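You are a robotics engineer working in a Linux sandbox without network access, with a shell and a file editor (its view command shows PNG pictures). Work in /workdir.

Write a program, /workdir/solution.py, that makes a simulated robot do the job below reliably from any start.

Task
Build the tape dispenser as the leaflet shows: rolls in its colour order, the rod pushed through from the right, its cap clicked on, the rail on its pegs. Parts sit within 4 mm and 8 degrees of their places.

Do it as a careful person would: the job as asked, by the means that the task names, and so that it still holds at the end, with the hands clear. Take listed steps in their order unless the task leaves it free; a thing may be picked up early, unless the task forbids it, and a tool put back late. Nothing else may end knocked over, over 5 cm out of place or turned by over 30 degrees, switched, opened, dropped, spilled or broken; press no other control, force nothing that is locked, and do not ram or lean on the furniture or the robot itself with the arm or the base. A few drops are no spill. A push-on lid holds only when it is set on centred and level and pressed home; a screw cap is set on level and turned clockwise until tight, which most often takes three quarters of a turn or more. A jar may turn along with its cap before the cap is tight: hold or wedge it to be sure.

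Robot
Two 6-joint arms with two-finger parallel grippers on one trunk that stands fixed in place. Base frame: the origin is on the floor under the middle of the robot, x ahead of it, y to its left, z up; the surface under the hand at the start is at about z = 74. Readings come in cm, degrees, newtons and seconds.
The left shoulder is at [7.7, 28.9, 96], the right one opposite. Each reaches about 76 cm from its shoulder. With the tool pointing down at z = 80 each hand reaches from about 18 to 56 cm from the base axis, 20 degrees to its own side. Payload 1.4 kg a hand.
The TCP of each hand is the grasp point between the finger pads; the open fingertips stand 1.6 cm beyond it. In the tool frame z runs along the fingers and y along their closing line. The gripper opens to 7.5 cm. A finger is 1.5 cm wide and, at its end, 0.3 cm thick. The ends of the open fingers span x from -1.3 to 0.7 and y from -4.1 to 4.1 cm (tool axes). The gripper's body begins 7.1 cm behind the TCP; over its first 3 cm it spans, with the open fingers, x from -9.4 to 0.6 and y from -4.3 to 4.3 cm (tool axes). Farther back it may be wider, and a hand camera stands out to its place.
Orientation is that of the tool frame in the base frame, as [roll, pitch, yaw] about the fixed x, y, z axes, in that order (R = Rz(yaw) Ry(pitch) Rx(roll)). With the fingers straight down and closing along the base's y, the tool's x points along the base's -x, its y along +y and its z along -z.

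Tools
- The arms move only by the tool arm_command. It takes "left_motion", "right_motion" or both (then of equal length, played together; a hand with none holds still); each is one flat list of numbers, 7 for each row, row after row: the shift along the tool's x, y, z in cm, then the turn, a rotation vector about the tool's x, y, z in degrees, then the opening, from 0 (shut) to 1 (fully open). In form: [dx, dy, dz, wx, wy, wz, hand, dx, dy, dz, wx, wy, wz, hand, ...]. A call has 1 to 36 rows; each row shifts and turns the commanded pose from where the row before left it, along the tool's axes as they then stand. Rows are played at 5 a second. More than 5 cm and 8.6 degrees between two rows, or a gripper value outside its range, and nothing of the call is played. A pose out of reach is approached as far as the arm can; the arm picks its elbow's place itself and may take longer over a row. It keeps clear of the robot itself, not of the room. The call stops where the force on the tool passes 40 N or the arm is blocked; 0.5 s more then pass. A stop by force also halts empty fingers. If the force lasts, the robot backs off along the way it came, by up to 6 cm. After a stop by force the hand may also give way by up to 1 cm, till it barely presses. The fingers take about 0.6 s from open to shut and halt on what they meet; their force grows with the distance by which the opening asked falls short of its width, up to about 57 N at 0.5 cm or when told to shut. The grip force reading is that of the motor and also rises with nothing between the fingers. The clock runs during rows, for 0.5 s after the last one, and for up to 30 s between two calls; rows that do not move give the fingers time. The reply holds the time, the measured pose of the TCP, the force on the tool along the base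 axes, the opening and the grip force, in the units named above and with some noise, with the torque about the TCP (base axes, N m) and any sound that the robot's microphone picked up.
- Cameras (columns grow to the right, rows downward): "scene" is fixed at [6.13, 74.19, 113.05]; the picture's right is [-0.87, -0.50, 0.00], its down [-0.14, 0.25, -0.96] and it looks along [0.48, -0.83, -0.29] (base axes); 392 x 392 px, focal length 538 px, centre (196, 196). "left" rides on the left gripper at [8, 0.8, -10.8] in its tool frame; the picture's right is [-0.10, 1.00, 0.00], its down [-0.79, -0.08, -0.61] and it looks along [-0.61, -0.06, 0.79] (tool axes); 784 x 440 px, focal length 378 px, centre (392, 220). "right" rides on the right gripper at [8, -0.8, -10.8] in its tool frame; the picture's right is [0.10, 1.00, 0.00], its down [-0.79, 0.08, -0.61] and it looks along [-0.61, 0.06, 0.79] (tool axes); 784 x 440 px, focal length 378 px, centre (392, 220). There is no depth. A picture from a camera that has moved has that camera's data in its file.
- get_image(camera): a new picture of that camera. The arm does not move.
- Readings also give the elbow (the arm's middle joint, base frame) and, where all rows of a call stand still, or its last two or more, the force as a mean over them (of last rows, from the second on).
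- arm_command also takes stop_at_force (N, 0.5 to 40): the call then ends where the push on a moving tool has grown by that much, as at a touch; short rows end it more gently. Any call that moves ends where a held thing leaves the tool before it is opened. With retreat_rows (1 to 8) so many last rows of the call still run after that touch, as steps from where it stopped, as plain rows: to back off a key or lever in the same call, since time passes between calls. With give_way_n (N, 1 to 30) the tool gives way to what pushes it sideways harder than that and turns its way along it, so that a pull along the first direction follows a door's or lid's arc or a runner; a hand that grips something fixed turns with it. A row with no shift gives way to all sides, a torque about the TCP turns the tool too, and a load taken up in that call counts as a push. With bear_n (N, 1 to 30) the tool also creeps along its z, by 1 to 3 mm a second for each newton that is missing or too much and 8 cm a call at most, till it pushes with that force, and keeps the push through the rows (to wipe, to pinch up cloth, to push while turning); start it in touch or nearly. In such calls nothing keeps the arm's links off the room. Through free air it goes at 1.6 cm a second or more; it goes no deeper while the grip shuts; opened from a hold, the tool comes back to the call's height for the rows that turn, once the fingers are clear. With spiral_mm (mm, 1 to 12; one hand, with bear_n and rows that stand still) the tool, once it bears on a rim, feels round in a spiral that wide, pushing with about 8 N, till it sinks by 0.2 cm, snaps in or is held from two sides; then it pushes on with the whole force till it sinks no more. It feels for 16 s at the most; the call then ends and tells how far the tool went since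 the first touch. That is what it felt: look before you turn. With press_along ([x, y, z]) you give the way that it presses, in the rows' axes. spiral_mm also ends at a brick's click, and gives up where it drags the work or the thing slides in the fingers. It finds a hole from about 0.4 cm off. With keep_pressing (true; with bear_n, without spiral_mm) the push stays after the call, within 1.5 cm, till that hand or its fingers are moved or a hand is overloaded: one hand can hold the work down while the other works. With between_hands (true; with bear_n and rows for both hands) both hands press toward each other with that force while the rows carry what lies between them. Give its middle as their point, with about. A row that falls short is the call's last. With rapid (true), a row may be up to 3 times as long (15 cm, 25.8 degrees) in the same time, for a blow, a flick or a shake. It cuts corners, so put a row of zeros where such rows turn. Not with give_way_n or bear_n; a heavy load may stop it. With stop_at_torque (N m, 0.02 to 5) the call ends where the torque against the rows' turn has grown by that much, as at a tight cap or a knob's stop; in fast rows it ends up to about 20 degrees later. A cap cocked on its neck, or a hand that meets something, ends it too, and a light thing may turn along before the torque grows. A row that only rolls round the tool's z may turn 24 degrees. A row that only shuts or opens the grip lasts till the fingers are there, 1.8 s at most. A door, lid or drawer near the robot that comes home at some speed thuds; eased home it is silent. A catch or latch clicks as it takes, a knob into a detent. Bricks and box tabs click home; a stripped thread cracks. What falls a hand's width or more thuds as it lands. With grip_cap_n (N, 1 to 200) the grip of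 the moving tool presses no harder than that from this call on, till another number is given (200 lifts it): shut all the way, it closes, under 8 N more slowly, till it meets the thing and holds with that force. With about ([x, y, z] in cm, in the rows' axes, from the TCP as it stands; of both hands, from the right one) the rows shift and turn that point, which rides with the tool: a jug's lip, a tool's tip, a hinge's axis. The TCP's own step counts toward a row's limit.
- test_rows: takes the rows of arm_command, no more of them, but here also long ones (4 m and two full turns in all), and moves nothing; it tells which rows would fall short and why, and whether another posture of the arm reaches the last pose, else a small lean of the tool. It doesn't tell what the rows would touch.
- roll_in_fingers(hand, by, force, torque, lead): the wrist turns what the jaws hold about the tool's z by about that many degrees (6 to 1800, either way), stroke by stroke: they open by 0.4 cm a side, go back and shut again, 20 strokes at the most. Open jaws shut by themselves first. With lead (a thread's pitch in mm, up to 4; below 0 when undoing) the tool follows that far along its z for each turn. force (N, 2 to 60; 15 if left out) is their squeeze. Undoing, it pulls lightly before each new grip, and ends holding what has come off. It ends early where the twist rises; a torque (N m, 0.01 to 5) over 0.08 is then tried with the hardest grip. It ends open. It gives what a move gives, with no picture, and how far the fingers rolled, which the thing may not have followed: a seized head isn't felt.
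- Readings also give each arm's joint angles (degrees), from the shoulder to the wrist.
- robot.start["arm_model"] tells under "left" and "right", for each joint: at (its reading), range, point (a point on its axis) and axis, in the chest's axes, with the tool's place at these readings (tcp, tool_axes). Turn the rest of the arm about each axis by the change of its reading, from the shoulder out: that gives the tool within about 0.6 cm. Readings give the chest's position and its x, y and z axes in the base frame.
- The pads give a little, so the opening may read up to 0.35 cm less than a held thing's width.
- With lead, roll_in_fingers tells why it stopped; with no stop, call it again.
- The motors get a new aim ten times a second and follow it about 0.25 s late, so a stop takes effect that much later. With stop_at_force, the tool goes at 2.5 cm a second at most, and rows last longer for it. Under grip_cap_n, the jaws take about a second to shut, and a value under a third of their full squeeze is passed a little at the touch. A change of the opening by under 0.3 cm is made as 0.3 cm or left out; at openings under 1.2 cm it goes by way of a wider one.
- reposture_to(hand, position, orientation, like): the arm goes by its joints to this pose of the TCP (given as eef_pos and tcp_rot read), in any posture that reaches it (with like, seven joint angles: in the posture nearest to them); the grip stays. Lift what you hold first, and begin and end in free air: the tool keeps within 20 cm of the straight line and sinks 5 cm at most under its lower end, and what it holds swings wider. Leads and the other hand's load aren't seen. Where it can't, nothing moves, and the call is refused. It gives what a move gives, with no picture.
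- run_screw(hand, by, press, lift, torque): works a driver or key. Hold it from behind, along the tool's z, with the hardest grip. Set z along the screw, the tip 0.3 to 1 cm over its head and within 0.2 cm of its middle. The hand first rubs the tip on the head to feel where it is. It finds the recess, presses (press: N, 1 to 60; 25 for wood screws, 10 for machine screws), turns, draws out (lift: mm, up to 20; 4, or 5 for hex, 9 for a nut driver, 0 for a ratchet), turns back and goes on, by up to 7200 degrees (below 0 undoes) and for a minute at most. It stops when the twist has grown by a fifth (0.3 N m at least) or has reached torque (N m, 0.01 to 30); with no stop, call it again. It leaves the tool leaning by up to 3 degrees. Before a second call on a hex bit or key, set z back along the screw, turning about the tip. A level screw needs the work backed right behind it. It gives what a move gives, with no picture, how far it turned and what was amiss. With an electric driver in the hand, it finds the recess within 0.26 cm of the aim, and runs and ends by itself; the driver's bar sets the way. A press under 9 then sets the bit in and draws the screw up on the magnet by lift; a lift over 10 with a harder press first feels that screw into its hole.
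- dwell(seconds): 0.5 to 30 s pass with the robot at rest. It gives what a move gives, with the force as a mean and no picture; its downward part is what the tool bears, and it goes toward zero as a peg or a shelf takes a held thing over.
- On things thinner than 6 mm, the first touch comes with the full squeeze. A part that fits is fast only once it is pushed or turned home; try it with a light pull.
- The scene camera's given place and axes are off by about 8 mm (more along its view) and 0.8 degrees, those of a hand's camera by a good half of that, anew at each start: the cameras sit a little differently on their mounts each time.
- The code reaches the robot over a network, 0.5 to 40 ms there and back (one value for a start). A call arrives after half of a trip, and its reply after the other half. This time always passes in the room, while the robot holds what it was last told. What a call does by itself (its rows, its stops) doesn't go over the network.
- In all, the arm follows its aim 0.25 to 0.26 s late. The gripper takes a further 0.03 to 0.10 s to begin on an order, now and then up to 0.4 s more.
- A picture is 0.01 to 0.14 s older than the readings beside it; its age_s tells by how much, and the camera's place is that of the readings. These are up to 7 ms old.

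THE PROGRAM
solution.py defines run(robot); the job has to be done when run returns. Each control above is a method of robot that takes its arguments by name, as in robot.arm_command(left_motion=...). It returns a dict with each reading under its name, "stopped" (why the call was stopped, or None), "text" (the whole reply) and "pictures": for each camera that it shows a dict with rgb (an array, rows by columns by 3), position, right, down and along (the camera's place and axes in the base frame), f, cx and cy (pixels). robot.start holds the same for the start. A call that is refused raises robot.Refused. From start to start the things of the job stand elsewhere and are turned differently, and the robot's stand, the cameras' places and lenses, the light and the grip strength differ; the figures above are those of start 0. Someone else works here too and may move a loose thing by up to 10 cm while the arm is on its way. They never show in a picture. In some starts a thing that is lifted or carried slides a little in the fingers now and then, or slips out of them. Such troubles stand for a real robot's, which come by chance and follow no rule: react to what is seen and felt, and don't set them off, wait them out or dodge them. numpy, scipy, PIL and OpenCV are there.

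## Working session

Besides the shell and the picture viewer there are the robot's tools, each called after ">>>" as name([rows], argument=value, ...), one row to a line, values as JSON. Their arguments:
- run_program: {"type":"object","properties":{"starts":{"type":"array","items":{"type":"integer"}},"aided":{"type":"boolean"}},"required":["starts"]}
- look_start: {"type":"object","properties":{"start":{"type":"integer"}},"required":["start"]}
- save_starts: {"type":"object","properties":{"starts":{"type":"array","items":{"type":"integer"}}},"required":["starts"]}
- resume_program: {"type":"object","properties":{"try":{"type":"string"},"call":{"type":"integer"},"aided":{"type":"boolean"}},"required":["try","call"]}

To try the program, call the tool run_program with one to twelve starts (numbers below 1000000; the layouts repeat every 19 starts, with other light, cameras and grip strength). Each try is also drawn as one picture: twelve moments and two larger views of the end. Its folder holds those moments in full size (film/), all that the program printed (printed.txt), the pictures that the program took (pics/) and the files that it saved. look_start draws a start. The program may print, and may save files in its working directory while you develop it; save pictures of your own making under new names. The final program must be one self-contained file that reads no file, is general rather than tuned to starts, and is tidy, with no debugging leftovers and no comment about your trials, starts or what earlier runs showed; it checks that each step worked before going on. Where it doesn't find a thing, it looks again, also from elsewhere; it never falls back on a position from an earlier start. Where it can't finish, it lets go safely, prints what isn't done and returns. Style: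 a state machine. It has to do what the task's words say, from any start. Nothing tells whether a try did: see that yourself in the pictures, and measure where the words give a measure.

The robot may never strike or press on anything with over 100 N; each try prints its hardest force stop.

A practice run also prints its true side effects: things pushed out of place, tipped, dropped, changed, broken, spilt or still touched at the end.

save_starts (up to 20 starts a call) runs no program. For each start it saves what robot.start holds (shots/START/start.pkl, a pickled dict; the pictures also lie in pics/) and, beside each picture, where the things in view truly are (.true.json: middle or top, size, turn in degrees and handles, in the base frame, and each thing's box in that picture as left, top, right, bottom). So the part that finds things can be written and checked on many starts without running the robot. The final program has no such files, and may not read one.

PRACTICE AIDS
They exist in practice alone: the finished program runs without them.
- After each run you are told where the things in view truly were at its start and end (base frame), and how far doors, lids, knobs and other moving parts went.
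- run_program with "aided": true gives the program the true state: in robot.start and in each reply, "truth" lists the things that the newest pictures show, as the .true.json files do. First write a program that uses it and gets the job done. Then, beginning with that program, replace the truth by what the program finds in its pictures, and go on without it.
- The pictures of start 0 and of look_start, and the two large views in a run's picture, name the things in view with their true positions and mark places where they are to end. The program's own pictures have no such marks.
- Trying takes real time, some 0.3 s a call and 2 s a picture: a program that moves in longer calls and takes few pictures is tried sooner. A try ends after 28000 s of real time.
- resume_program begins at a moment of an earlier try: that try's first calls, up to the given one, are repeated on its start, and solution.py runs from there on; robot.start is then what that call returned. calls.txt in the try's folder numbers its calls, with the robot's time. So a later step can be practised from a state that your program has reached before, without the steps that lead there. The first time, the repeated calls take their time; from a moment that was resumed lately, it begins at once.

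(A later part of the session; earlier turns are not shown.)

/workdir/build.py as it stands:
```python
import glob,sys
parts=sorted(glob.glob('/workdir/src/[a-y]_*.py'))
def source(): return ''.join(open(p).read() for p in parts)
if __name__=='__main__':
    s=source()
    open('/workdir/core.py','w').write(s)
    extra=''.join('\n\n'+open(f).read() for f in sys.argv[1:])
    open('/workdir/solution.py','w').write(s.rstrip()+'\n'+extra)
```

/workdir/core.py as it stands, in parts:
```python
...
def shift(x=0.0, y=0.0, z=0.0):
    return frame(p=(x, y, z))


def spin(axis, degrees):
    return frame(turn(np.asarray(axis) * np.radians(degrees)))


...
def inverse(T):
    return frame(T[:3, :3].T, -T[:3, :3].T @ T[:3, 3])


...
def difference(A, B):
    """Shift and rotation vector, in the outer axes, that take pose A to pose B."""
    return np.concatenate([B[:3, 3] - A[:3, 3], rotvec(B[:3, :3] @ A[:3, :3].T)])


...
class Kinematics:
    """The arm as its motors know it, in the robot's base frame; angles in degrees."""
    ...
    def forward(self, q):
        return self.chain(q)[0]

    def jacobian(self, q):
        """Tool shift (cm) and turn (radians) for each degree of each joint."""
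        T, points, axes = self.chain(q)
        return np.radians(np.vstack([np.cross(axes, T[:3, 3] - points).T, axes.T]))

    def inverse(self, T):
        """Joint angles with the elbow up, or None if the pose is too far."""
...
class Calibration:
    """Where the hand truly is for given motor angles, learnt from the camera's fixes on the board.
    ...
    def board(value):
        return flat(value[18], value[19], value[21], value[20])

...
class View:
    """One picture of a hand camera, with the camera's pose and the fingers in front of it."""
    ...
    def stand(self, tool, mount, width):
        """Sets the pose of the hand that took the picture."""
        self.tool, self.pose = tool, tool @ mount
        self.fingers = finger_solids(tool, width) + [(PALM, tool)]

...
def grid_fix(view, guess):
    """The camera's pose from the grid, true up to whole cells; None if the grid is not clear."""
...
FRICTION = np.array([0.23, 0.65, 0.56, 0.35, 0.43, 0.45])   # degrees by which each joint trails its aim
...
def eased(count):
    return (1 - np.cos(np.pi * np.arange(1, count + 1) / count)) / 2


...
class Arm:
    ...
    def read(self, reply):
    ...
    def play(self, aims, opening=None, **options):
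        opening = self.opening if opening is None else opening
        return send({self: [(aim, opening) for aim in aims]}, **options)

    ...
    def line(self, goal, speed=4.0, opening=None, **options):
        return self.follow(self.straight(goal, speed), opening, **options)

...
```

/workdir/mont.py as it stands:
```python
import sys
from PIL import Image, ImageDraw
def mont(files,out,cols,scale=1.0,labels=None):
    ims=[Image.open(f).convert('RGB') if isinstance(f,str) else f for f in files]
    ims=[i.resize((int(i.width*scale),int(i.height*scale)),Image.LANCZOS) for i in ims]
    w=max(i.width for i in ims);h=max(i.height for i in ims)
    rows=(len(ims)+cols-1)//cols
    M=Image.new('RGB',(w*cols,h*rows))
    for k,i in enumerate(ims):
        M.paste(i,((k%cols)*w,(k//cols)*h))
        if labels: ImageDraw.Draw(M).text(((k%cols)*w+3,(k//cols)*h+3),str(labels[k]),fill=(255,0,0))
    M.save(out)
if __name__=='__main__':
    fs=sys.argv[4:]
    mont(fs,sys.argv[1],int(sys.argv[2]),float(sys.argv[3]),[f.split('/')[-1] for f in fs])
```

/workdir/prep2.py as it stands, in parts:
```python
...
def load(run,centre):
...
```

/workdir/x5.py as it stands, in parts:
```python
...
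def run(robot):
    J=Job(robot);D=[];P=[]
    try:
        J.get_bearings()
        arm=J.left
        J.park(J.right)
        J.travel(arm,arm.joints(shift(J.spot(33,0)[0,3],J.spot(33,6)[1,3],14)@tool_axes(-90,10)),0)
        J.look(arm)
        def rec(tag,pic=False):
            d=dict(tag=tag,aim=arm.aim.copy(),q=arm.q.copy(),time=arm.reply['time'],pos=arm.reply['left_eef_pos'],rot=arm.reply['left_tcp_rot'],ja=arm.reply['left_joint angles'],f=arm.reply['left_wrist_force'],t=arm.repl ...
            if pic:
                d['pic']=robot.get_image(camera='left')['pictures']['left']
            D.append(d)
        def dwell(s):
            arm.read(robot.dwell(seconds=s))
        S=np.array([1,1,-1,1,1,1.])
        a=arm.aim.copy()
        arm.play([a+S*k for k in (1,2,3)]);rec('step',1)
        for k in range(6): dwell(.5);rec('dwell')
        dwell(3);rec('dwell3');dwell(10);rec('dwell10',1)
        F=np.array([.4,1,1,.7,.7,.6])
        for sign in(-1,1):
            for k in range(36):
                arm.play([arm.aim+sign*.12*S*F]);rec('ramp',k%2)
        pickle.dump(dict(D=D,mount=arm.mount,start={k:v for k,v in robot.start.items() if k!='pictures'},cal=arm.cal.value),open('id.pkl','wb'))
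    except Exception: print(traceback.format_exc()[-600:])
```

>>> run_program(starts=[11])

```text
start 11: the program ran to its end; ended at 89 s after 126 calls; force stops 0; side effects: none; picture: runs/016_start11/film.png
truly, at the start (base frame, cm): dispenser base middle [38.6, 6.0, 76.8], turned -90.0 degrees; divider middle [41.3, 43.0, 78.5], turned -90.0 degrees; divider middle [41.3, 39.0, 78.5], turned -90.0 degrees; divider middle [41.3, 35.0, 78.5], turned -90.0 degrees; divider middle [41.3, 31.0, 78.5], turned -90.0 degrees; divider middle [41.3, 27.0, 78.5], turned -90.0 degrees; divider middle [41.3, 23.0, 78.5], turned -90.0 degrees; washi tape middle [27.7, -22.7, 77.2], turned -180.0 degrees; washi tape middle [27.7, -33.9, 77.2], turned -180.0 degrees; washi tape middle [27.8, -11.5, 77.2], turned -180.0 degrees; washi tape middle [27.7, -28.3, 77.2], turned -180.0 degrees; washi tape middle [27.8, -17.1, 77.2], turned -180.0 degrees; dispenser rod middle [45.7, -22.2, 76.2], turned -91.0 degrees; front rail middle [23.0, 17.5, 76.3], turned -81.0 degrees; end cap middle [28.3, 27.0, 76.2], turned -90.0 degrees; blue project board middle [33.3, 4.5, 75.1], turned -90.0 degrees
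truly, at the end (base frame, cm): dispenser base middle [38.6, 6.0, 76.8], turned -90.0 degrees; divider middle [41.3, 43.0, 78.5], turned -90.0 degrees; divider middle [41.3, 39.0, 78.5], turned -90.0 degrees; divider middle [41.3, 35.0, 78.5], turned -90.0 degrees; divider middle [41.3, 31.0, 78.5], turned -90.0 degrees; divider middle [41.3, 27.0, 78.5], turned -90.0 degrees; divider middle [41.3, 23.0, 78.5], turned -90.0 degrees; washi tape middle [27.7, -22.7, 77.2], turned -180.0 degrees; washi tape middle [27.7, -33.9, 77.2], turned -180.0 degrees; washi tape middle [27.8, -11.5, 77.2], turned -180.0 degrees; washi tape middle [27.7, -28.3, 77.2], turned -180.0 degrees; washi tape middle [27.8, -17.1, 77.2], turned -180.0 degrees; dispenser rod middle [45.7, -22.2, 76.2], turned -91.0 degrees; front rail middle [23.0, 17.5, 76.3], turned -81.0 degrees; end cap middle [28.3, 27.0, 76.2], turned -90.0 degrees; blue project board middle [33.3, 4.5, 75.1], turned -90.0 degrees
```

```bash
cd /workdir && cat > t26.py <<'E'
from dbg import *
import sys,glob
d=pickle.load(open(glob.glob('runs/%s*'%sys.argv[1])[0]+'/id.pkl','rb'))
D=d['D'];kin=Kinematics(d['start'],'left');board=Calibration.board(d['cal'])
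for r in D:
    r['true']=None
    if r['pic'] is not None:
        v=View(r['pic']);v.stand(r['guess'],d['mount'],0)
        fix=grid_fix(v,v.pose)
        if fix is not None:
            T=fix@inverse(d['mount']);r['T']=T;r['true']=kin.inverse(board@T)
    r['pic']=None
pickle.dump(d,open('/tmp/id%s.pkl'%sys.argv[1],'wb'))
print(D[0]['pos'],D[0]['rot'],D[0]['ja'],D[0]['q'])
for r in D[:10]: print(r['tag'],r['time'],r['aim']-r['q'],None if r['true'] is None else r['true']-r['q'])
E
python3 t26.py 016
cat > plot.py <<'E'
import numpy as np,cv2
def panel(series,w=500,h=300,title=''):
    im=np.full((h,w,3),255,np.uint8)
    xs=np.concatenate([np.asarray(s[0],float) for s in series]);ys=np.concatenate([np.asarray(s[1],float) for s in series])
    x0,x1,y0,y1=xs.min(),xs.max(),np.nanmin(ys),np.nanmax(ys);x1+=1e-9;y1+=1e-9
    P=lambda x,y:(int(45+(x-x0)/(x1-x0)*(w-55)),int(h-20-(y-y0)/(y1-y0)*(h-40)))
    def ticks(a,b):
        s=10**np.floor(np.log10((b-a)/2.));s*=[1,2,5][int((b-a)/s>8)+int((b-a)/s>15)]
        return np.arange(np.ceil(a/s)*s,b,s)
    for y in ticks(y0,y1): cv2.line(im,P(x0,y),P(x1,y),(225,)*3);cv2.putText(im,'%.3g'%round(y,6),(0,P(x0,y)[1]+4),0,.38,(0,0,0))
    for x in ticks(x0,x1): cv2.line(im,P(x,y0),P(x,y1),(225,)*3);cv2.putText(im,'%.3g'%round(x,6),(P(x,y0)[0]-10,h-5),0,.38,(0,0,0))
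    for s,c in zip(series,[(200,0,0),(0,0,220),(0,150,0),(0,140,220),(160,0,160),(90,90,90)]*3):
        pts=[P(x,y) for x,y in zip(s[0],s[1]) if y==y]
        if len(s)<3: 
            for a,b in zip(pts,pts[1:]): cv2.line(im,a,b,c,1,cv2.LINE_AA)
        for a in pts: cv2.circle(im,a,2,c,-1)
    cv2.putText(im,title,(50,13),0,.45,(0,0,0));return im
def save(panels,cols,path='/workdir/v/a.png'):
    while len(panels)%cols: panels.append(np.full_like(panels[0],255))
    cv2.imwrite(path,np.vstack([np.hstack(panels[i:i+cols]) for i in range(0,len(panels),cols)]))
E
cat > t27.py <<'E'
import pickle,sys,numpy as np
from plot import *
d=pickle.load(open('/tmp/id%s.pkl'%sys.argv[1],'rb'));D=d['D'][8:]
A=np.array([r['aim'] for r in D]);Q=np.array([r['q'] for r in D]);n=np.arange(len(D))
i=[k for k in n if D[k]['true'] is not None];T=np.array([D[k]['true'] for k in i]);T-=(T-Q[i]).mean(0)
save([panel([(n,A[:,j]-Q[0,j]),(n,Q[:,j]-Q[0,j]),(i,T[:,j]-Q[0,j])],520,380,'j%d aim blue, motor red, true green'%(j+1)) for j in range(6)],3)
E
python3 t27.py 016
```

```text
[32.87, 5.23, 88.57] [178.4, 6.2, 90.8] [46.0, 24.8, 0.0, 95.1, 54.5, 86.9, -43.0] [ 45.97  24.88  95.04  54.45  86.92 -42.99]
step 15.1 [ 0.34  0.74 -0.89  0.75  0.51  0.58] [-0.02  0.23  0.48  0.91 -0.91 -2.82]
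dwell 16.1 [ 0.32  0.73 -0.84  0.72  0.51  0.65] None
dwell 17.1 [ 0.35  0.79 -0.93  0.81  0.58  0.68] None
dwell 18.2 [ 0.34  0.78 -0.9   0.78  0.58  0.67] None
dwell 19.2 [ 0.33  0.77 -0.88  0.78  0.58  0.66] None
dwell 20.2 [ 0.32  0.75 -0.85  0.77  0.58  0.64] None
dwell 21.2 [ 0.32  0.75 -0.85  0.77  0.58  0.64] None
dwell3 24.7 [ 0.32  0.69 -0.77  0.74  0.58  0.65] None
dwell10 35.2 [ 0.2   0.69 -0.68  0.72  0.51  0.62] [-0.02  0.29  0.46  0.92 -0.89 -2.74]
ramp 36.0 [ 0.18  0.5  -0.45  0.47  0.42  0.49] None
```

View /workdir/v/a.png

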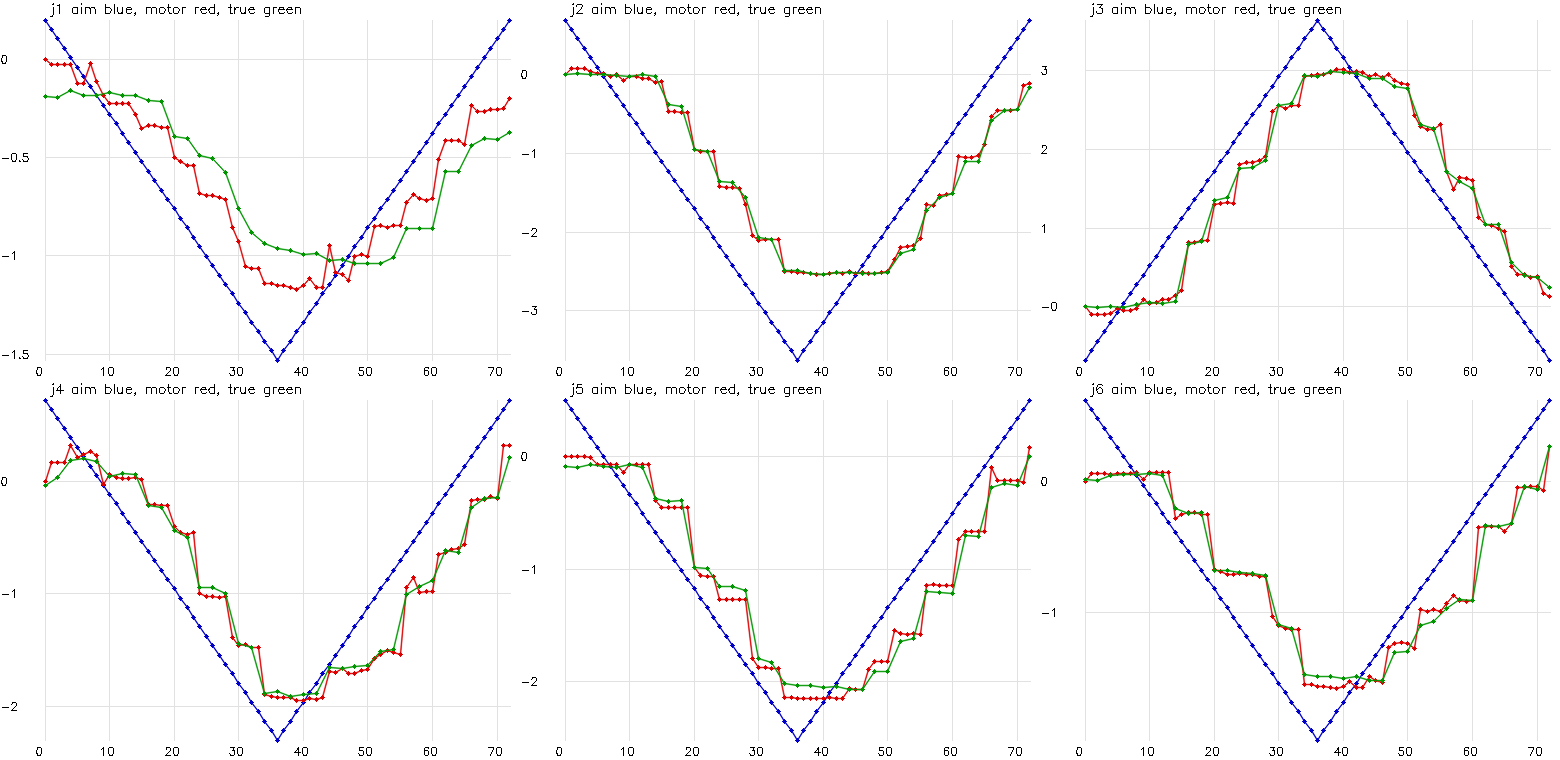

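```bash
cd /workdir && python3 - <<'E'
s=open('x5.py').read()
a=s.index("        S=np.array");b=s.index("        pickle.dump")
new='''        G=arm.q.copy();rng=np.random.default_rng(1)
        d=np.array([1.5,2,2,-4,1.5,1.5]);F=FRICTION*np.sign(d)
        for n in (2,4,8):
            for k in range(9):
                g=G+rng.uniform(-.5,.5,6)
                back=[arm.aim-2*F+s*(g-d-F-arm.aim+2*F) for s in (.4,1,1)]
                arm.play(back+[g+F-d*(1-s) for s in np.linspace(0,1,n+1)]);rec('n%d'%n,1)
        for k in range(9):
            g=G+rng.uniform(-.5,.5,6)
            back=[arm.aim-2*F+s*(g-d-F-arm.aim+2*F) for s in (.4,1,1)]
            arm.play(back+[g+F-d*(1-s) for s in np.r_[0,eased(6)]]);rec('eased',1)
'''
open('x6.py','w').write(s[:a]+new+s[b:])
E
python3 build.py x6.py
cat > t28.py <<'E'
from dbg import *
import sys
d=pickle.load(open('/tmp/id%s.pkl'%sys.argv[1],'rb'));D=d['D'];kin=Kinematics(d['start'],'left')
for tag in dict.fromkeys(r['tag'] for r in D):
    R=[r for r in D if r['tag']==tag and r['true'] is not None]
    e=np.array([r['aim']-r['q'] for r in R]);t=np.array([r['aim']-r['true'] for r in R]);J=kin.jacobian(R[0]['q'])
    p=t@J[:3].T;m=(t-e)@J[:3].T
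    print(tag,len(R),'lag',e.mean(0),'sd',e.std(0),'\n    true lag',t.mean(0),'sd',t.std(0),'tcp',p.mean(0),'sd',p.std(0),'reading-true sd',m.std(0))
E
```

```text
(no output)
```

>>> run_program(starts=[11])

```text
start 11: the program ran to its end; ended at 99 s after 79 calls; force stops 0; side effects: none; picture: runs/017_start11/film.png
truly, at the start (base frame, cm): dispenser base middle [38.6, 6.0, 76.8], turned -90.0 degrees; divider middle [41.3, 43.0, 78.5], turned -90.0 degrees; divider middle [41.3, 39.0, 78.5], turned -90.0 degrees; divider middle [41.3, 35.0, 78.5], turned -90.0 degrees; divider middle [41.3, 31.0, 78.5], turned -90.0 degrees; divider middle [41.3, 27.0, 78.5], turned -90.0 degrees; divider middle [41.3, 23.0, 78.5], turned -90.0 degrees; washi tape middle [27.7, -22.7, 77.2], turned -180.0 degrees; washi tape middle [27.7, -33.9, 77.2], turned -180.0 degrees; washi tape middle [27.8, -11.5, 77.2], turned -180.0 degrees; washi tape middle [27.7, -28.3, 77.2], turned -180.0 degrees; washi tape middle [27.8, -17.1, 77.2], turned -180.0 degrees; dispenser rod middle [45.7, -22.2, 76.2], turned -91.0 degrees; front rail middle [23.0, 17.5, 76.3], turned -81.0 degrees; end cap middle [28.3, 27.0, 76.2], turned -90.0 degrees; blue project board middle [33.3, 4.5, 75.1], turned -90.0 degrees
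truly, at the end (base frame, cm): dispenser base middle [38.6, 6.0, 76.8], turned -90.0 degrees; divider middle [41.3, 43.0, 78.5], turned -90.0 degrees; divider middle [41.3, 39.0, 78.5], turned -90.0 degrees; divider middle [41.3, 35.0, 78.5], turned -90.0 degrees; divider middle [41.3, 31.0, 78.5], turned -90.0 degrees; divider middle [41.3, 27.0, 78.5], turned -90.0 degrees; divider middle [41.3, 23.0, 78.5], turned -90.0 degrees; washi tape middle [27.7, -22.7, 77.2], turned -180.0 degrees; washi tape middle [27.7, -33.9, 77.2], turned -180.0 degrees; washi tape middle [27.8, -11.5, 77.2], turned -180.0 degrees; washi tape middle [27.7, -28.3, 77.2], turned -180.0 degrees; washi tape middle [27.8, -17.1, 77.2], turned -180.0 degrees; dispenser rod middle [45.7, -22.2, 76.2], turned -91.0 degrees; front rail middle [23.0, 17.5, 76.3], turned -81.0 degrees; end cap middle [28.3, 27.0, 76.2], turned -90.0 degrees; blue project board middle [33.3, 4.5, 75.1], turned -90.0 degrees
```

```bash
cd /workdir && python3 t26.py 017 >/dev/null; python3 t28.py 017
```

```text
n2 9 lag [ 0.35  0.64  0.31 -0.37  0.54  0.52] sd [0.11 0.14 0.23 0.18 0.14 0.17] 
    true lag [ 0.4   0.39 -0.04 -1.43  1.46  3.36] sd [0.12 0.15 0.26 0.19 0.13 0.15] tcp [ 0.29 -0.28 -0.18] sd [0.05 0.07 0.08] reading-true sd [0.01 0.01 0.01]
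n4 9 lag [ 0.42  0.7   0.34 -0.36  0.56  0.66] sd [0.1  0.19 0.25 0.21 0.14 0.18] 
    true lag [ 0.46  0.51 -0.08 -1.38  1.49  3.51] sd [0.11 0.18 0.23 0.21 0.13 0.18] tcp [ 0.26 -0.29 -0.23] sd [0.04 0.06 0.04] reading-true sd [0.02 0.01 0.01]
n8 9 lag [ 0.43  0.73  0.27 -0.43  0.57  0.78] sd [0.09 0.15 0.23 0.14 0.17 0.19] 
    true lag [ 0.47  0.53 -0.13 -1.45  1.49  3.6 ] sd [0.07 0.16 0.21 0.12 0.15 0.17] tcp [ 0.28 -0.34 -0.22] sd [0.06 0.03 0.04] reading-true sd [0.01 0.01 0.02]
eased 9 lag [ 0.51  0.93 -0.11 -0.3   0.66  1.04] sd [0.09 0.11 0.18 0.15 0.17 0.2 ] 
    true lag [ 0.57  0.7  -0.49 -1.32  1.6   3.89] sd [0.08 0.11 0.17 0.15 0.15 0.17] tcp [ 0.33 -0.45 -0.17] sd [0.03 0.03 0.05] reading-true sd [0.01 0.01 0.01]
```

```bash
cd /workdir && cat > t29.py <<'E'
from dbg import *
from plot import *
import sys
d=pickle.load(open('/tmp/id%s.pkl'%sys.argv[1],'rb'));D=d['D'];kin=Kinematics(d['start'],'left')
n=np.arange(len(D));A=np.array([r['aim'] for r in D]);Q=np.array([r['q'] for r in D])
C=np.array([difference(kin.forward(r['q']),kin.forward(r['aim'])) for r in D])*[1,1,1,57.3,57.3,57.3]
tau=np.array([np.degrees(kin.jacobian(r['q'])).T@np.r_[np.array(r['f'])/100,r['t']] for r in D])
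P=[panel([(n,C[:,k]) for k in range(3)],520,300,'cart lag xyz'),panel([(n,C[:,k]) for k in range(3,6)],520,300,'rot lag'),panel([(n,(A-Q)[:,k]) for k in range(6)],520,300,'joint lag')]
P+=[panel([((A-Q)[:,j],-tau[:,j],0)],520,300,'j%d torque vs lag'%(j+1)) for j in range(6)]
save(P,3)
E
python3 t29.py 017; cp v/a.png v/b.png; python3 t29.py 016
```

```text
(no output)
```

View /workdir/v/a.png

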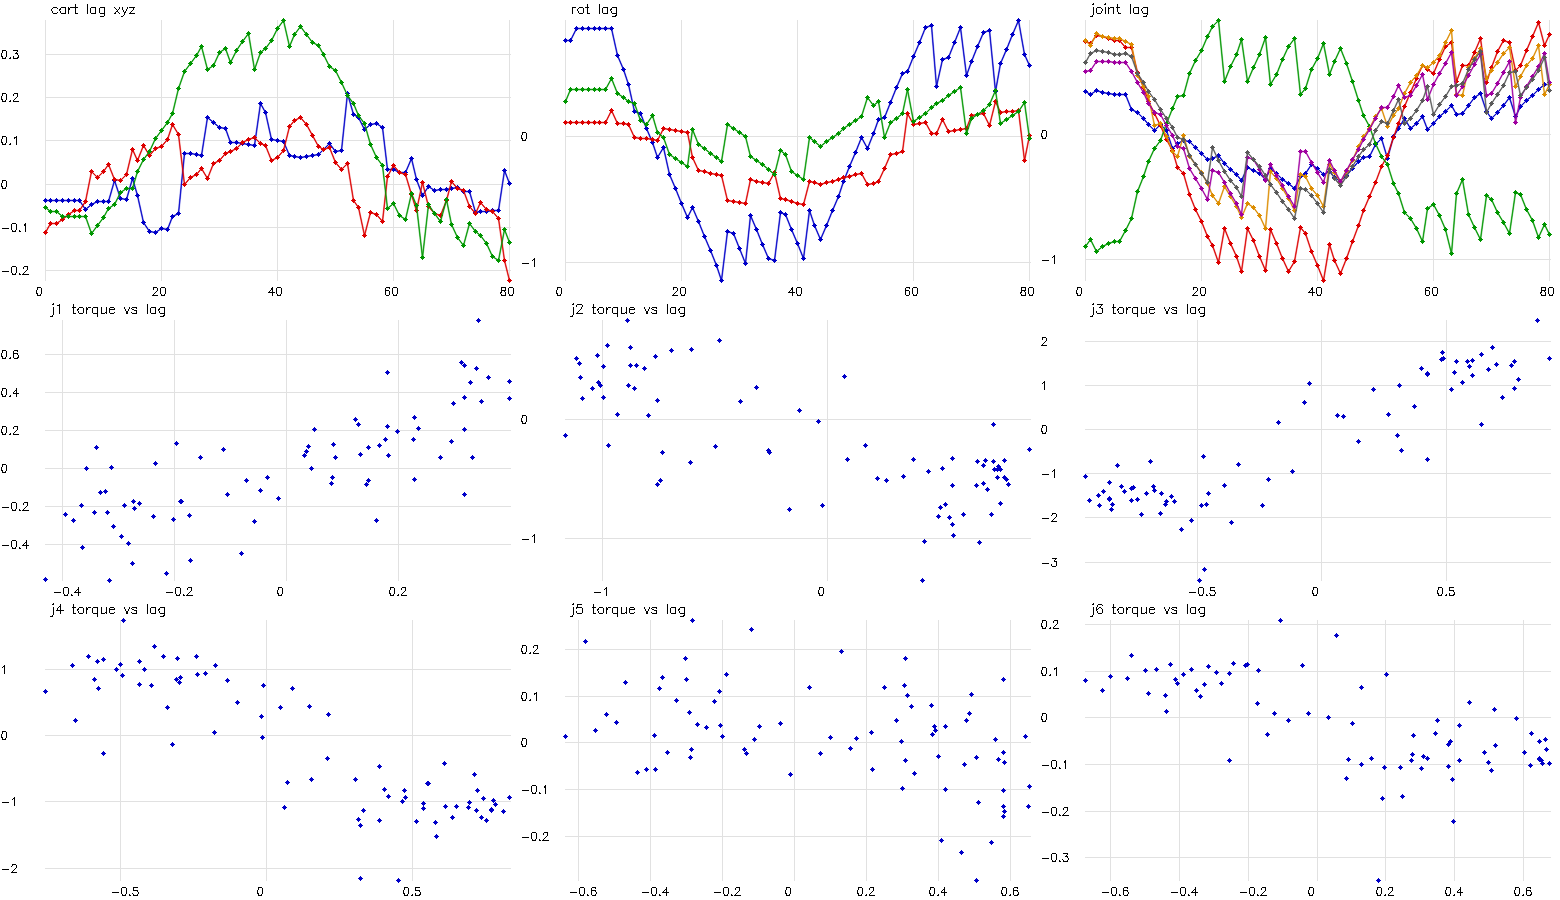

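View /workdir/v/b.png

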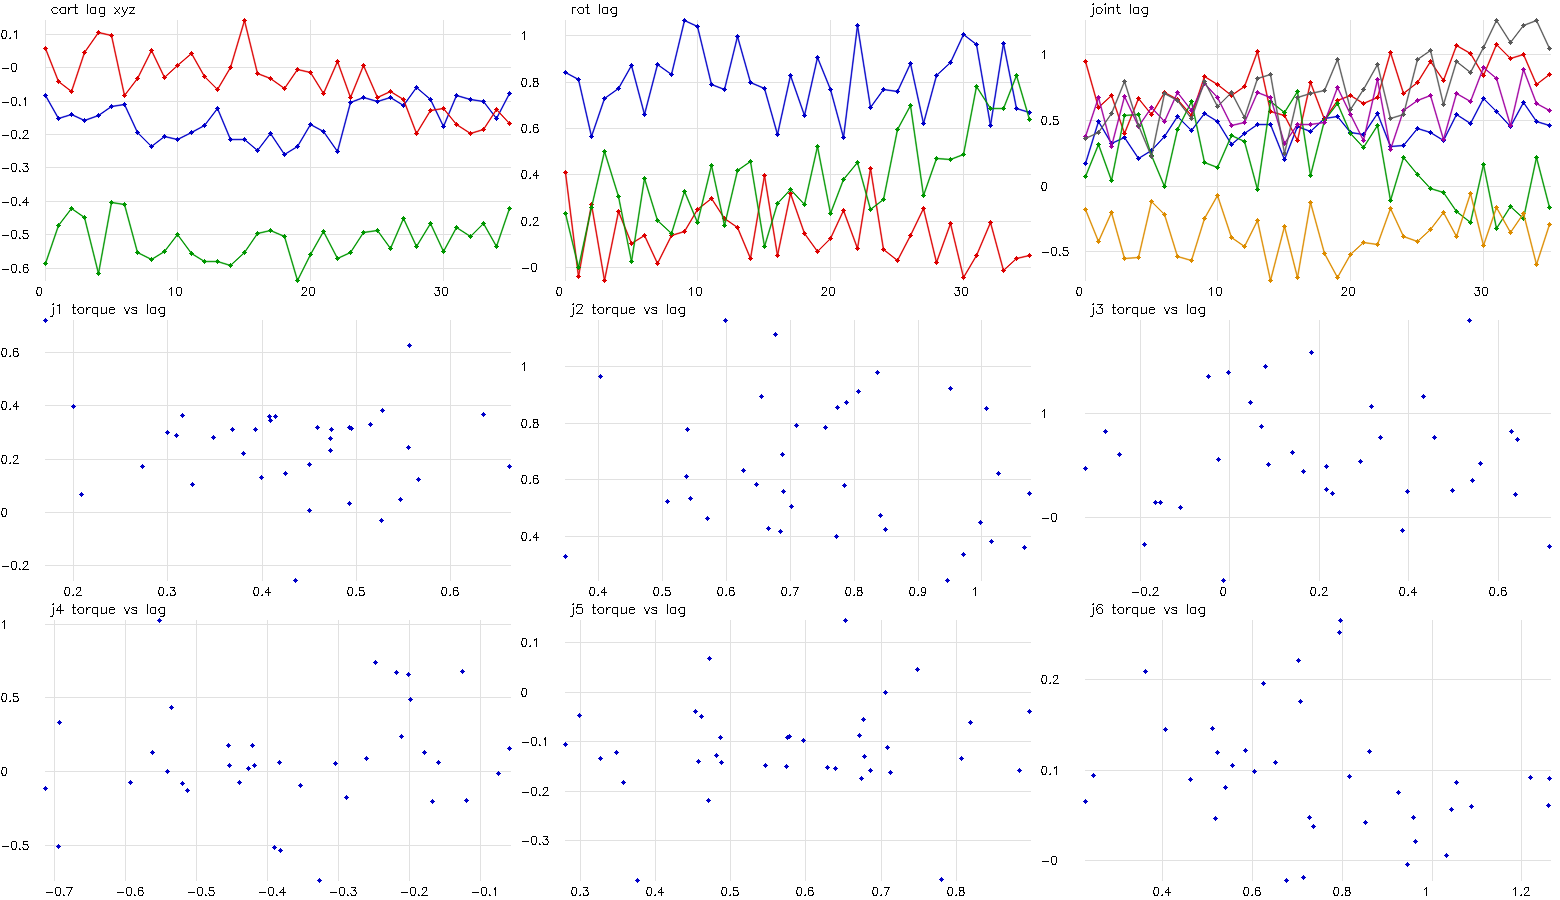

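```bash
cd /workdir && cat > t30.py <<'E'
from dbg import *
import sys
d=pickle.load(open('/tmp/id017.pkl','rb'));D=d['D'];kin=Kinematics(d['start'],'left')
n=np.arange(len(D));A=np.array([r['aim'] for r in D]);Q=np.array([r['q'] for r in D])
C=np.array([difference(kin.forward(r['q']),kin.forward(r['aim'])) for r in D])*[1,1,1,57.3,57.3,57.3]
P=np.array([difference(kin.forward(A.mean(0)),kin.forward(r['aim'])) for r in D])*[1,1,1,57.3,57.3,57.3]
for name,X_ in(('delta',P[1:]),('ddelta',np.diff(P,axis=0)),('none',P[1:,:0])):
    M=np.c_[X_,np.ones(35),n[1:]/35,(n[1:]/35)**2];c=np.linalg.lstsq(M,C[1:],rcond=None)[0]
    print(name,np.sqrt(((M@c-C[1:])**2).sum(0)/(35-M.shape[1])))
    print(c.T)
print(np.corrcoef((A-Q).T))
d=pickle.load(open('/tmp/id016.pkl','rb'));D=d['D']
for a,b in zip(D[18:46],D[19:47]): print(difference(kin.forward(a['q']),kin.forward(b['q']))*[1,1,1,57.3,57.3,57.3],b['q']-a['q'])
print(difference(kin.forward(D[20]['aim']),kin.forward(D[21]['aim']))*[1,1,1,57.3,57.3,57.3])
E
python3 t30.py
```

```text
delta [0.05 0.06 0.05 0.11 0.11 0.15]
[[ 0.16 -0.16  0.03  0.09  0.05  0.02 -0.13 -0.25  0.3 ]
 [-0.09 -0.03  0.08  0.    0.03  0.01 -0.    0.13 -0.31]
 [ 0.11 -0.05  0.07  0.04  0.02  0.03 -0.46 -0.33  0.32]
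 [-0.46  0.18  0.4   0.23 -0.14 -0.04  0.8   0.04 -0.05]
 [ 0.38 -0.12 -0.02 -0.03  0.15 -0.07  0.08  0.51 -0.59]
 [-0.44  0.35 -0.12 -0.16 -0.14  0.04  0.21 -0.1   0.65]]
ddelta [0.05 0.05 0.05 0.12 0.09 0.15]
[[ 0.03  0.1  -0.08 -0.05 -0.03 -0.03 -0.14 -0.27  0.34]
 [ 0.03 -0.19  0.12  0.11  0.05  0.05 -0.    0.14 -0.34]
 [-0.03  0.04 -0.03 -0.02 -0.03  0.04 -0.46 -0.35  0.35]
 [-0.27  0.27  0.1   0.02 -0.1  -0.11  0.76  0.19 -0.17]
 [ 0.43 -0.28  0.05  0.06  0.14 -0.06  0.08  0.45 -0.5 ]
 [-0.18  0.09 -0.08 -0.04 -0.05  0.05  0.24 -0.11  0.59]]
none [0.05 0.06 0.05 0.15 0.11 0.14]
[[-0.13 -0.29  0.36]
 [-0.01  0.16 -0.36]
 [-0.45 -0.39  0.39]
 [ 0.77  0.2  -0.2 ]
 [ 0.06  0.57 -0.61]
 [ 0.25 -0.18  0.66]]
[[ 1.    0.23 -0.17 -0.17  0.79  0.72]
 [ 0.23  1.   -0.87  0.58  0.21  0.46]
 [-0.17 -0.87  1.   -0.76 -0.1  -0.41]
 [-0.17  0.58 -0.76  1.   -0.13 -0.12]
 [ 0.79  0.21 -0.1  -0.13  1.    0.59]
 [ 0.72  0.46 -0.41 -0.12  0.59  1.  ]]
[ 0.   -0.   -0.01 -0.   -0.    0.  ] [ 0.    0.01  0.01 -0.02  0.    0.  ]
[-0.01  0.01  0.    0.    0.   -0.  ] [ 0.   -0.03  0.04 -0.01  0.    0.  ]
[0. 0. 0. 0. 0. 0.] [0. 0. 0. 0. 0. 0.]
[-0.03 -0.02 -0.   -0.2   0.2  -0.32] [-0.06 -0.05  0.04  0.01 -0.32 -0.35]
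[-0.01  0.04 -0.04 -0.    0.1   0.09] [-0.07  0.02  0.07 -0.02 -0.07  0.03]
[-0.14  0.13 -0.02 -0.    0.   -0.  ] [ 0.01 -0.39  0.61 -0.23  0.    0.01]
[0. 0. 0. 0. 0. 0.] [0. 0. 0. 0. 0. 0.]
[ 0.    0.01 -0.    0.   -0.    0.  ] [-0.01 -0.01  0.02 -0.01 -0.   -0.01]
[0. 0. 0. 0. 0. 0.] [0. 0. 0. 0. 0. 0.]
[-0.09  0.04  0.07 -0.5   0.19 -0.32] [-0.15 -0.46  0.46 -0.19 -0.53 -0.43]
[ 0.01 -0.02  0.01 -0.1  -0.    0.  ] [-0.02 -0.03  0.01 -0.05 -0.07 -0.01]
[ 0.01  0.01 -0.01  0.   -0.    0.  ] [-0.02  0.01  0.01 -0.02 -0.   -0.02]
[-0.    0.    0.01 -0.    0.   -0.  ] [ 0.   -0.01 -0.01  0.02  0.    0.  ]
[ 0.03  0.01  0.05 -0.5  -0.2   0.13] [-0.14 -0.45  0.5  -0.55 -0.21  0.01]
[ 0.    0.01 -0.01  0.   -0.    0.  ] [-0.01 -0.01  0.04 -0.03 -0.   -0.01]
[0. 0. 0. 0. 0. 0.] [0. 0. 0. 0. 0. 0.]
[ 0.    0.01 -0.    0.   -0.    0.  ] [-0.01 -0.01  0.02 -0.01 -0.   -0.01]
[ 0.    0.01  0.1  -0.1  -0.1   0.01] [-0.01 -0.2   0.05  0.01  0.    0.  ]
[-0.1   0.03 -0.02 -0.5   0.19 -0.23] [-0.14 -0.39  0.57 -0.37 -0.53 -0.31]
[ 0.02  0.02  0.01 -0.1  -0.    0.  ] [-0.08 -0.07  0.07 -0.07 -0.08 -0.07]
[ 0.06  0.05 -0.    0.   -0.    0.1 ] [-0.12  0.02 -0.03  0.01 -0.   -0.02]
[ 0.    0.01 -0.01  0.   -0.    0.  ] [-0.01 -0.01  0.04 -0.03 -0.   -0.01]
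[0. 0. 0. 0. 0. 0.] [0. 0. 0. 0. 0. 0.]
[ 0.03 -0.04  0.08 -0.5  -0.2  -0.37] [-0.08 -0.4   0.36 -0.42 -0.26 -0.42]
[ 0.   -0.   -0.01  0.    0.    0.  ] [-0.    0.01  0.01 -0.02  0.    0.  ]
[ 0.    0.01 -0.    0.   -0.    0.  ] [-0.01 -0.01  0.02 -0.01 -0.   -0.01]
[0. 0. 0. 0. 0. 0.] [0. 0. 0. 0. 0. 0.]
[ 0.    0.01 -0.    0.   -0.    0.  ] [-0.01 -0.01  0.02 -0.01 -0.   -0.01]
[-0.    0.02  0.02 -0.12 -0.01 -0.03]
```

```bash
cd /workdir && python3 - <<'E'
s=open('x5.py').read()
a=s.index("        S=np.array");b=s.index("        pickle.dump")
new='''        G=arm.q.copy();kin=arm.kin;TG=kin.forward(G)
        d=np.array([1.5,2,2,-4,1.5,1.5]);F=FRICTION*np.sign(d)
        def cycle(g,tag,n=3):
            back=[arm.aim-2*F+s*(g-d-F-arm.aim+2*F) for s in (.4,1,1)]
            arm.play(back+[g+F-d*(1-s) for s in np.linspace(0,1,n+1)]);rec(tag)
        for k in range(12): cycle(G,'same')
        for k in range(24): cycle(kin.inverse(shift(x=.02*k)@TG),'x')
        for k in range(24): cycle(kin.inverse(TG@spin(Y,.08*k)),'ry')
        for j,step in ((5,.06),(0,.03),(1,.05),(3,.05)):
            cycle(G,'ramp%d'%j)
            for k in range(30):
                arm.play([arm.aim+step*np.sign(d)*np.eye(6)[j]]);rec('ramp%d'%j)
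'''
open('x6.py','w').write(s[:a]+new+s[b:])
E
python3 build.py x6.py
cat > t31.py <<'E'
from dbg import *
from plot import *
import sys,glob
d=pickle.load(open(glob.glob('runs/%s*'%sys.argv[1])[0]+'/id.pkl','rb'));kin=Kinematics(d['start'],'left');P=[]
for tag in dict.fromkeys(r['tag'] for r in d['D']):
    D=[r for r in d['D'] if r['tag']==tag]
    n=np.arange(len(D));A=np.array([r['aim'] for r in D]);Q=np.array([r['q'] for r in D])
    C=np.array([difference(kin.forward(r['q']),kin.forward(r['aim'])) for r in D])*[1,1,1,57.3,57.3,57.3]
    if tag.startswith('ramp'): P+=[panel([(n,(Q-Q[0])[:,k]) for k in range(6)],520,240,tag+' joints')]
    else: P+=[panel([(n,C[:,k]) for k in range(3)],520,240,tag+' cart lag xyz'),panel([(n,C[:,k]) for k in range(3,6)],520,240,'rot lag'),panel([(n,(A-Q)[:,k]) for k in range(6)],520,240,'joint lag')]
save(P,3)
E
```

```text
(no output)
```

>>> run_program(starts=[11])

```text
start 11: the program ran to its end; ended at 225 s after 191 calls; force stops 0; side effects: none; picture: runs/018_start11/film.png
truly, at the start (base frame, cm): dispenser base middle [38.6, 6.0, 76.8], turned -90.0 degrees; divider middle [41.3, 43.0, 78.5], turned -90.0 degrees; divider middle [41.3, 39.0, 78.5], turned -90.0 degrees; divider middle [41.3, 35.0, 78.5], turned -90.0 degrees; divider middle [41.3, 31.0, 78.5], turned -90.0 degrees; divider middle [41.3, 27.0, 78.5], turned -90.0 degrees; divider middle [41.3, 23.0, 78.5], turned -90.0 degrees; washi tape middle [27.7, -22.7, 77.2], turned -180.0 degrees; washi tape middle [27.7, -33.9, 77.2], turned -180.0 degrees; washi tape middle [27.8, -11.5, 77.2], turned -180.0 degrees; washi tape middle [27.7, -28.3, 77.2], turned -180.0 degrees; washi tape middle [27.8, -17.1, 77.2], turned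 -180.0 degrees; dispenser rod middle [45.7, -22.2, 76.2], turned -91.0 degrees; front rail middle [23.0, 17.5, 76.3], turned -81.0 degrees; end cap middle [28.3, 27.0, 76.2], turned -90.0 degrees; blue project board middle [33.3, 4.5, 75.1], turned -90.0 degrees
truly, at the end (base frame, cm): dispenser base middle [38.6, 6.0, 76.8], turned -90.0 degrees; divider middle [41.3, 43.0, 78.5], turned -90.0 degrees; divider middle [41.3, 39.0, 78.5], turned -90.0 degrees; divider middle [41.3, 35.0, 78.5], turned -90.0 degrees; divider middle [41.3, 31.0, 78.5], turned -90.0 degrees; divider middle [41.3, 27.0, 78.5], turned -90.0 degrees; divider middle [41.3, 23.0, 78.5], turned -90.0 degrees; washi tape middle [27.7, -22.7, 77.2], turned -180.0 degrees; washi tape middle [27.7, -33.9, 77.2], turned -180.0 degrees; washi tape middle [27.8, -11.5, 77.2], turned -180.0 degrees; washi tape middle [27.7, -28.3, 77.2], turned -180.0 degrees; washi tape middle [27.8, -17.1, 77.2], turned -180.0 degrees; dispenser rod middle [45.7, -22.2, 76.2], turned -91.0 degrees; front rail middle [23.0, 17.5, 76.3], turned -81.0 degrees; end cap middle [28.3, 27.0, 76.2], turned -90.0 degrees; blue project board middle [33.3, 4.5, 75.1], turned -90.0 degrees
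```

```bash
cd /workdir && python3 t31.py 018
```

```text
(no output)
```

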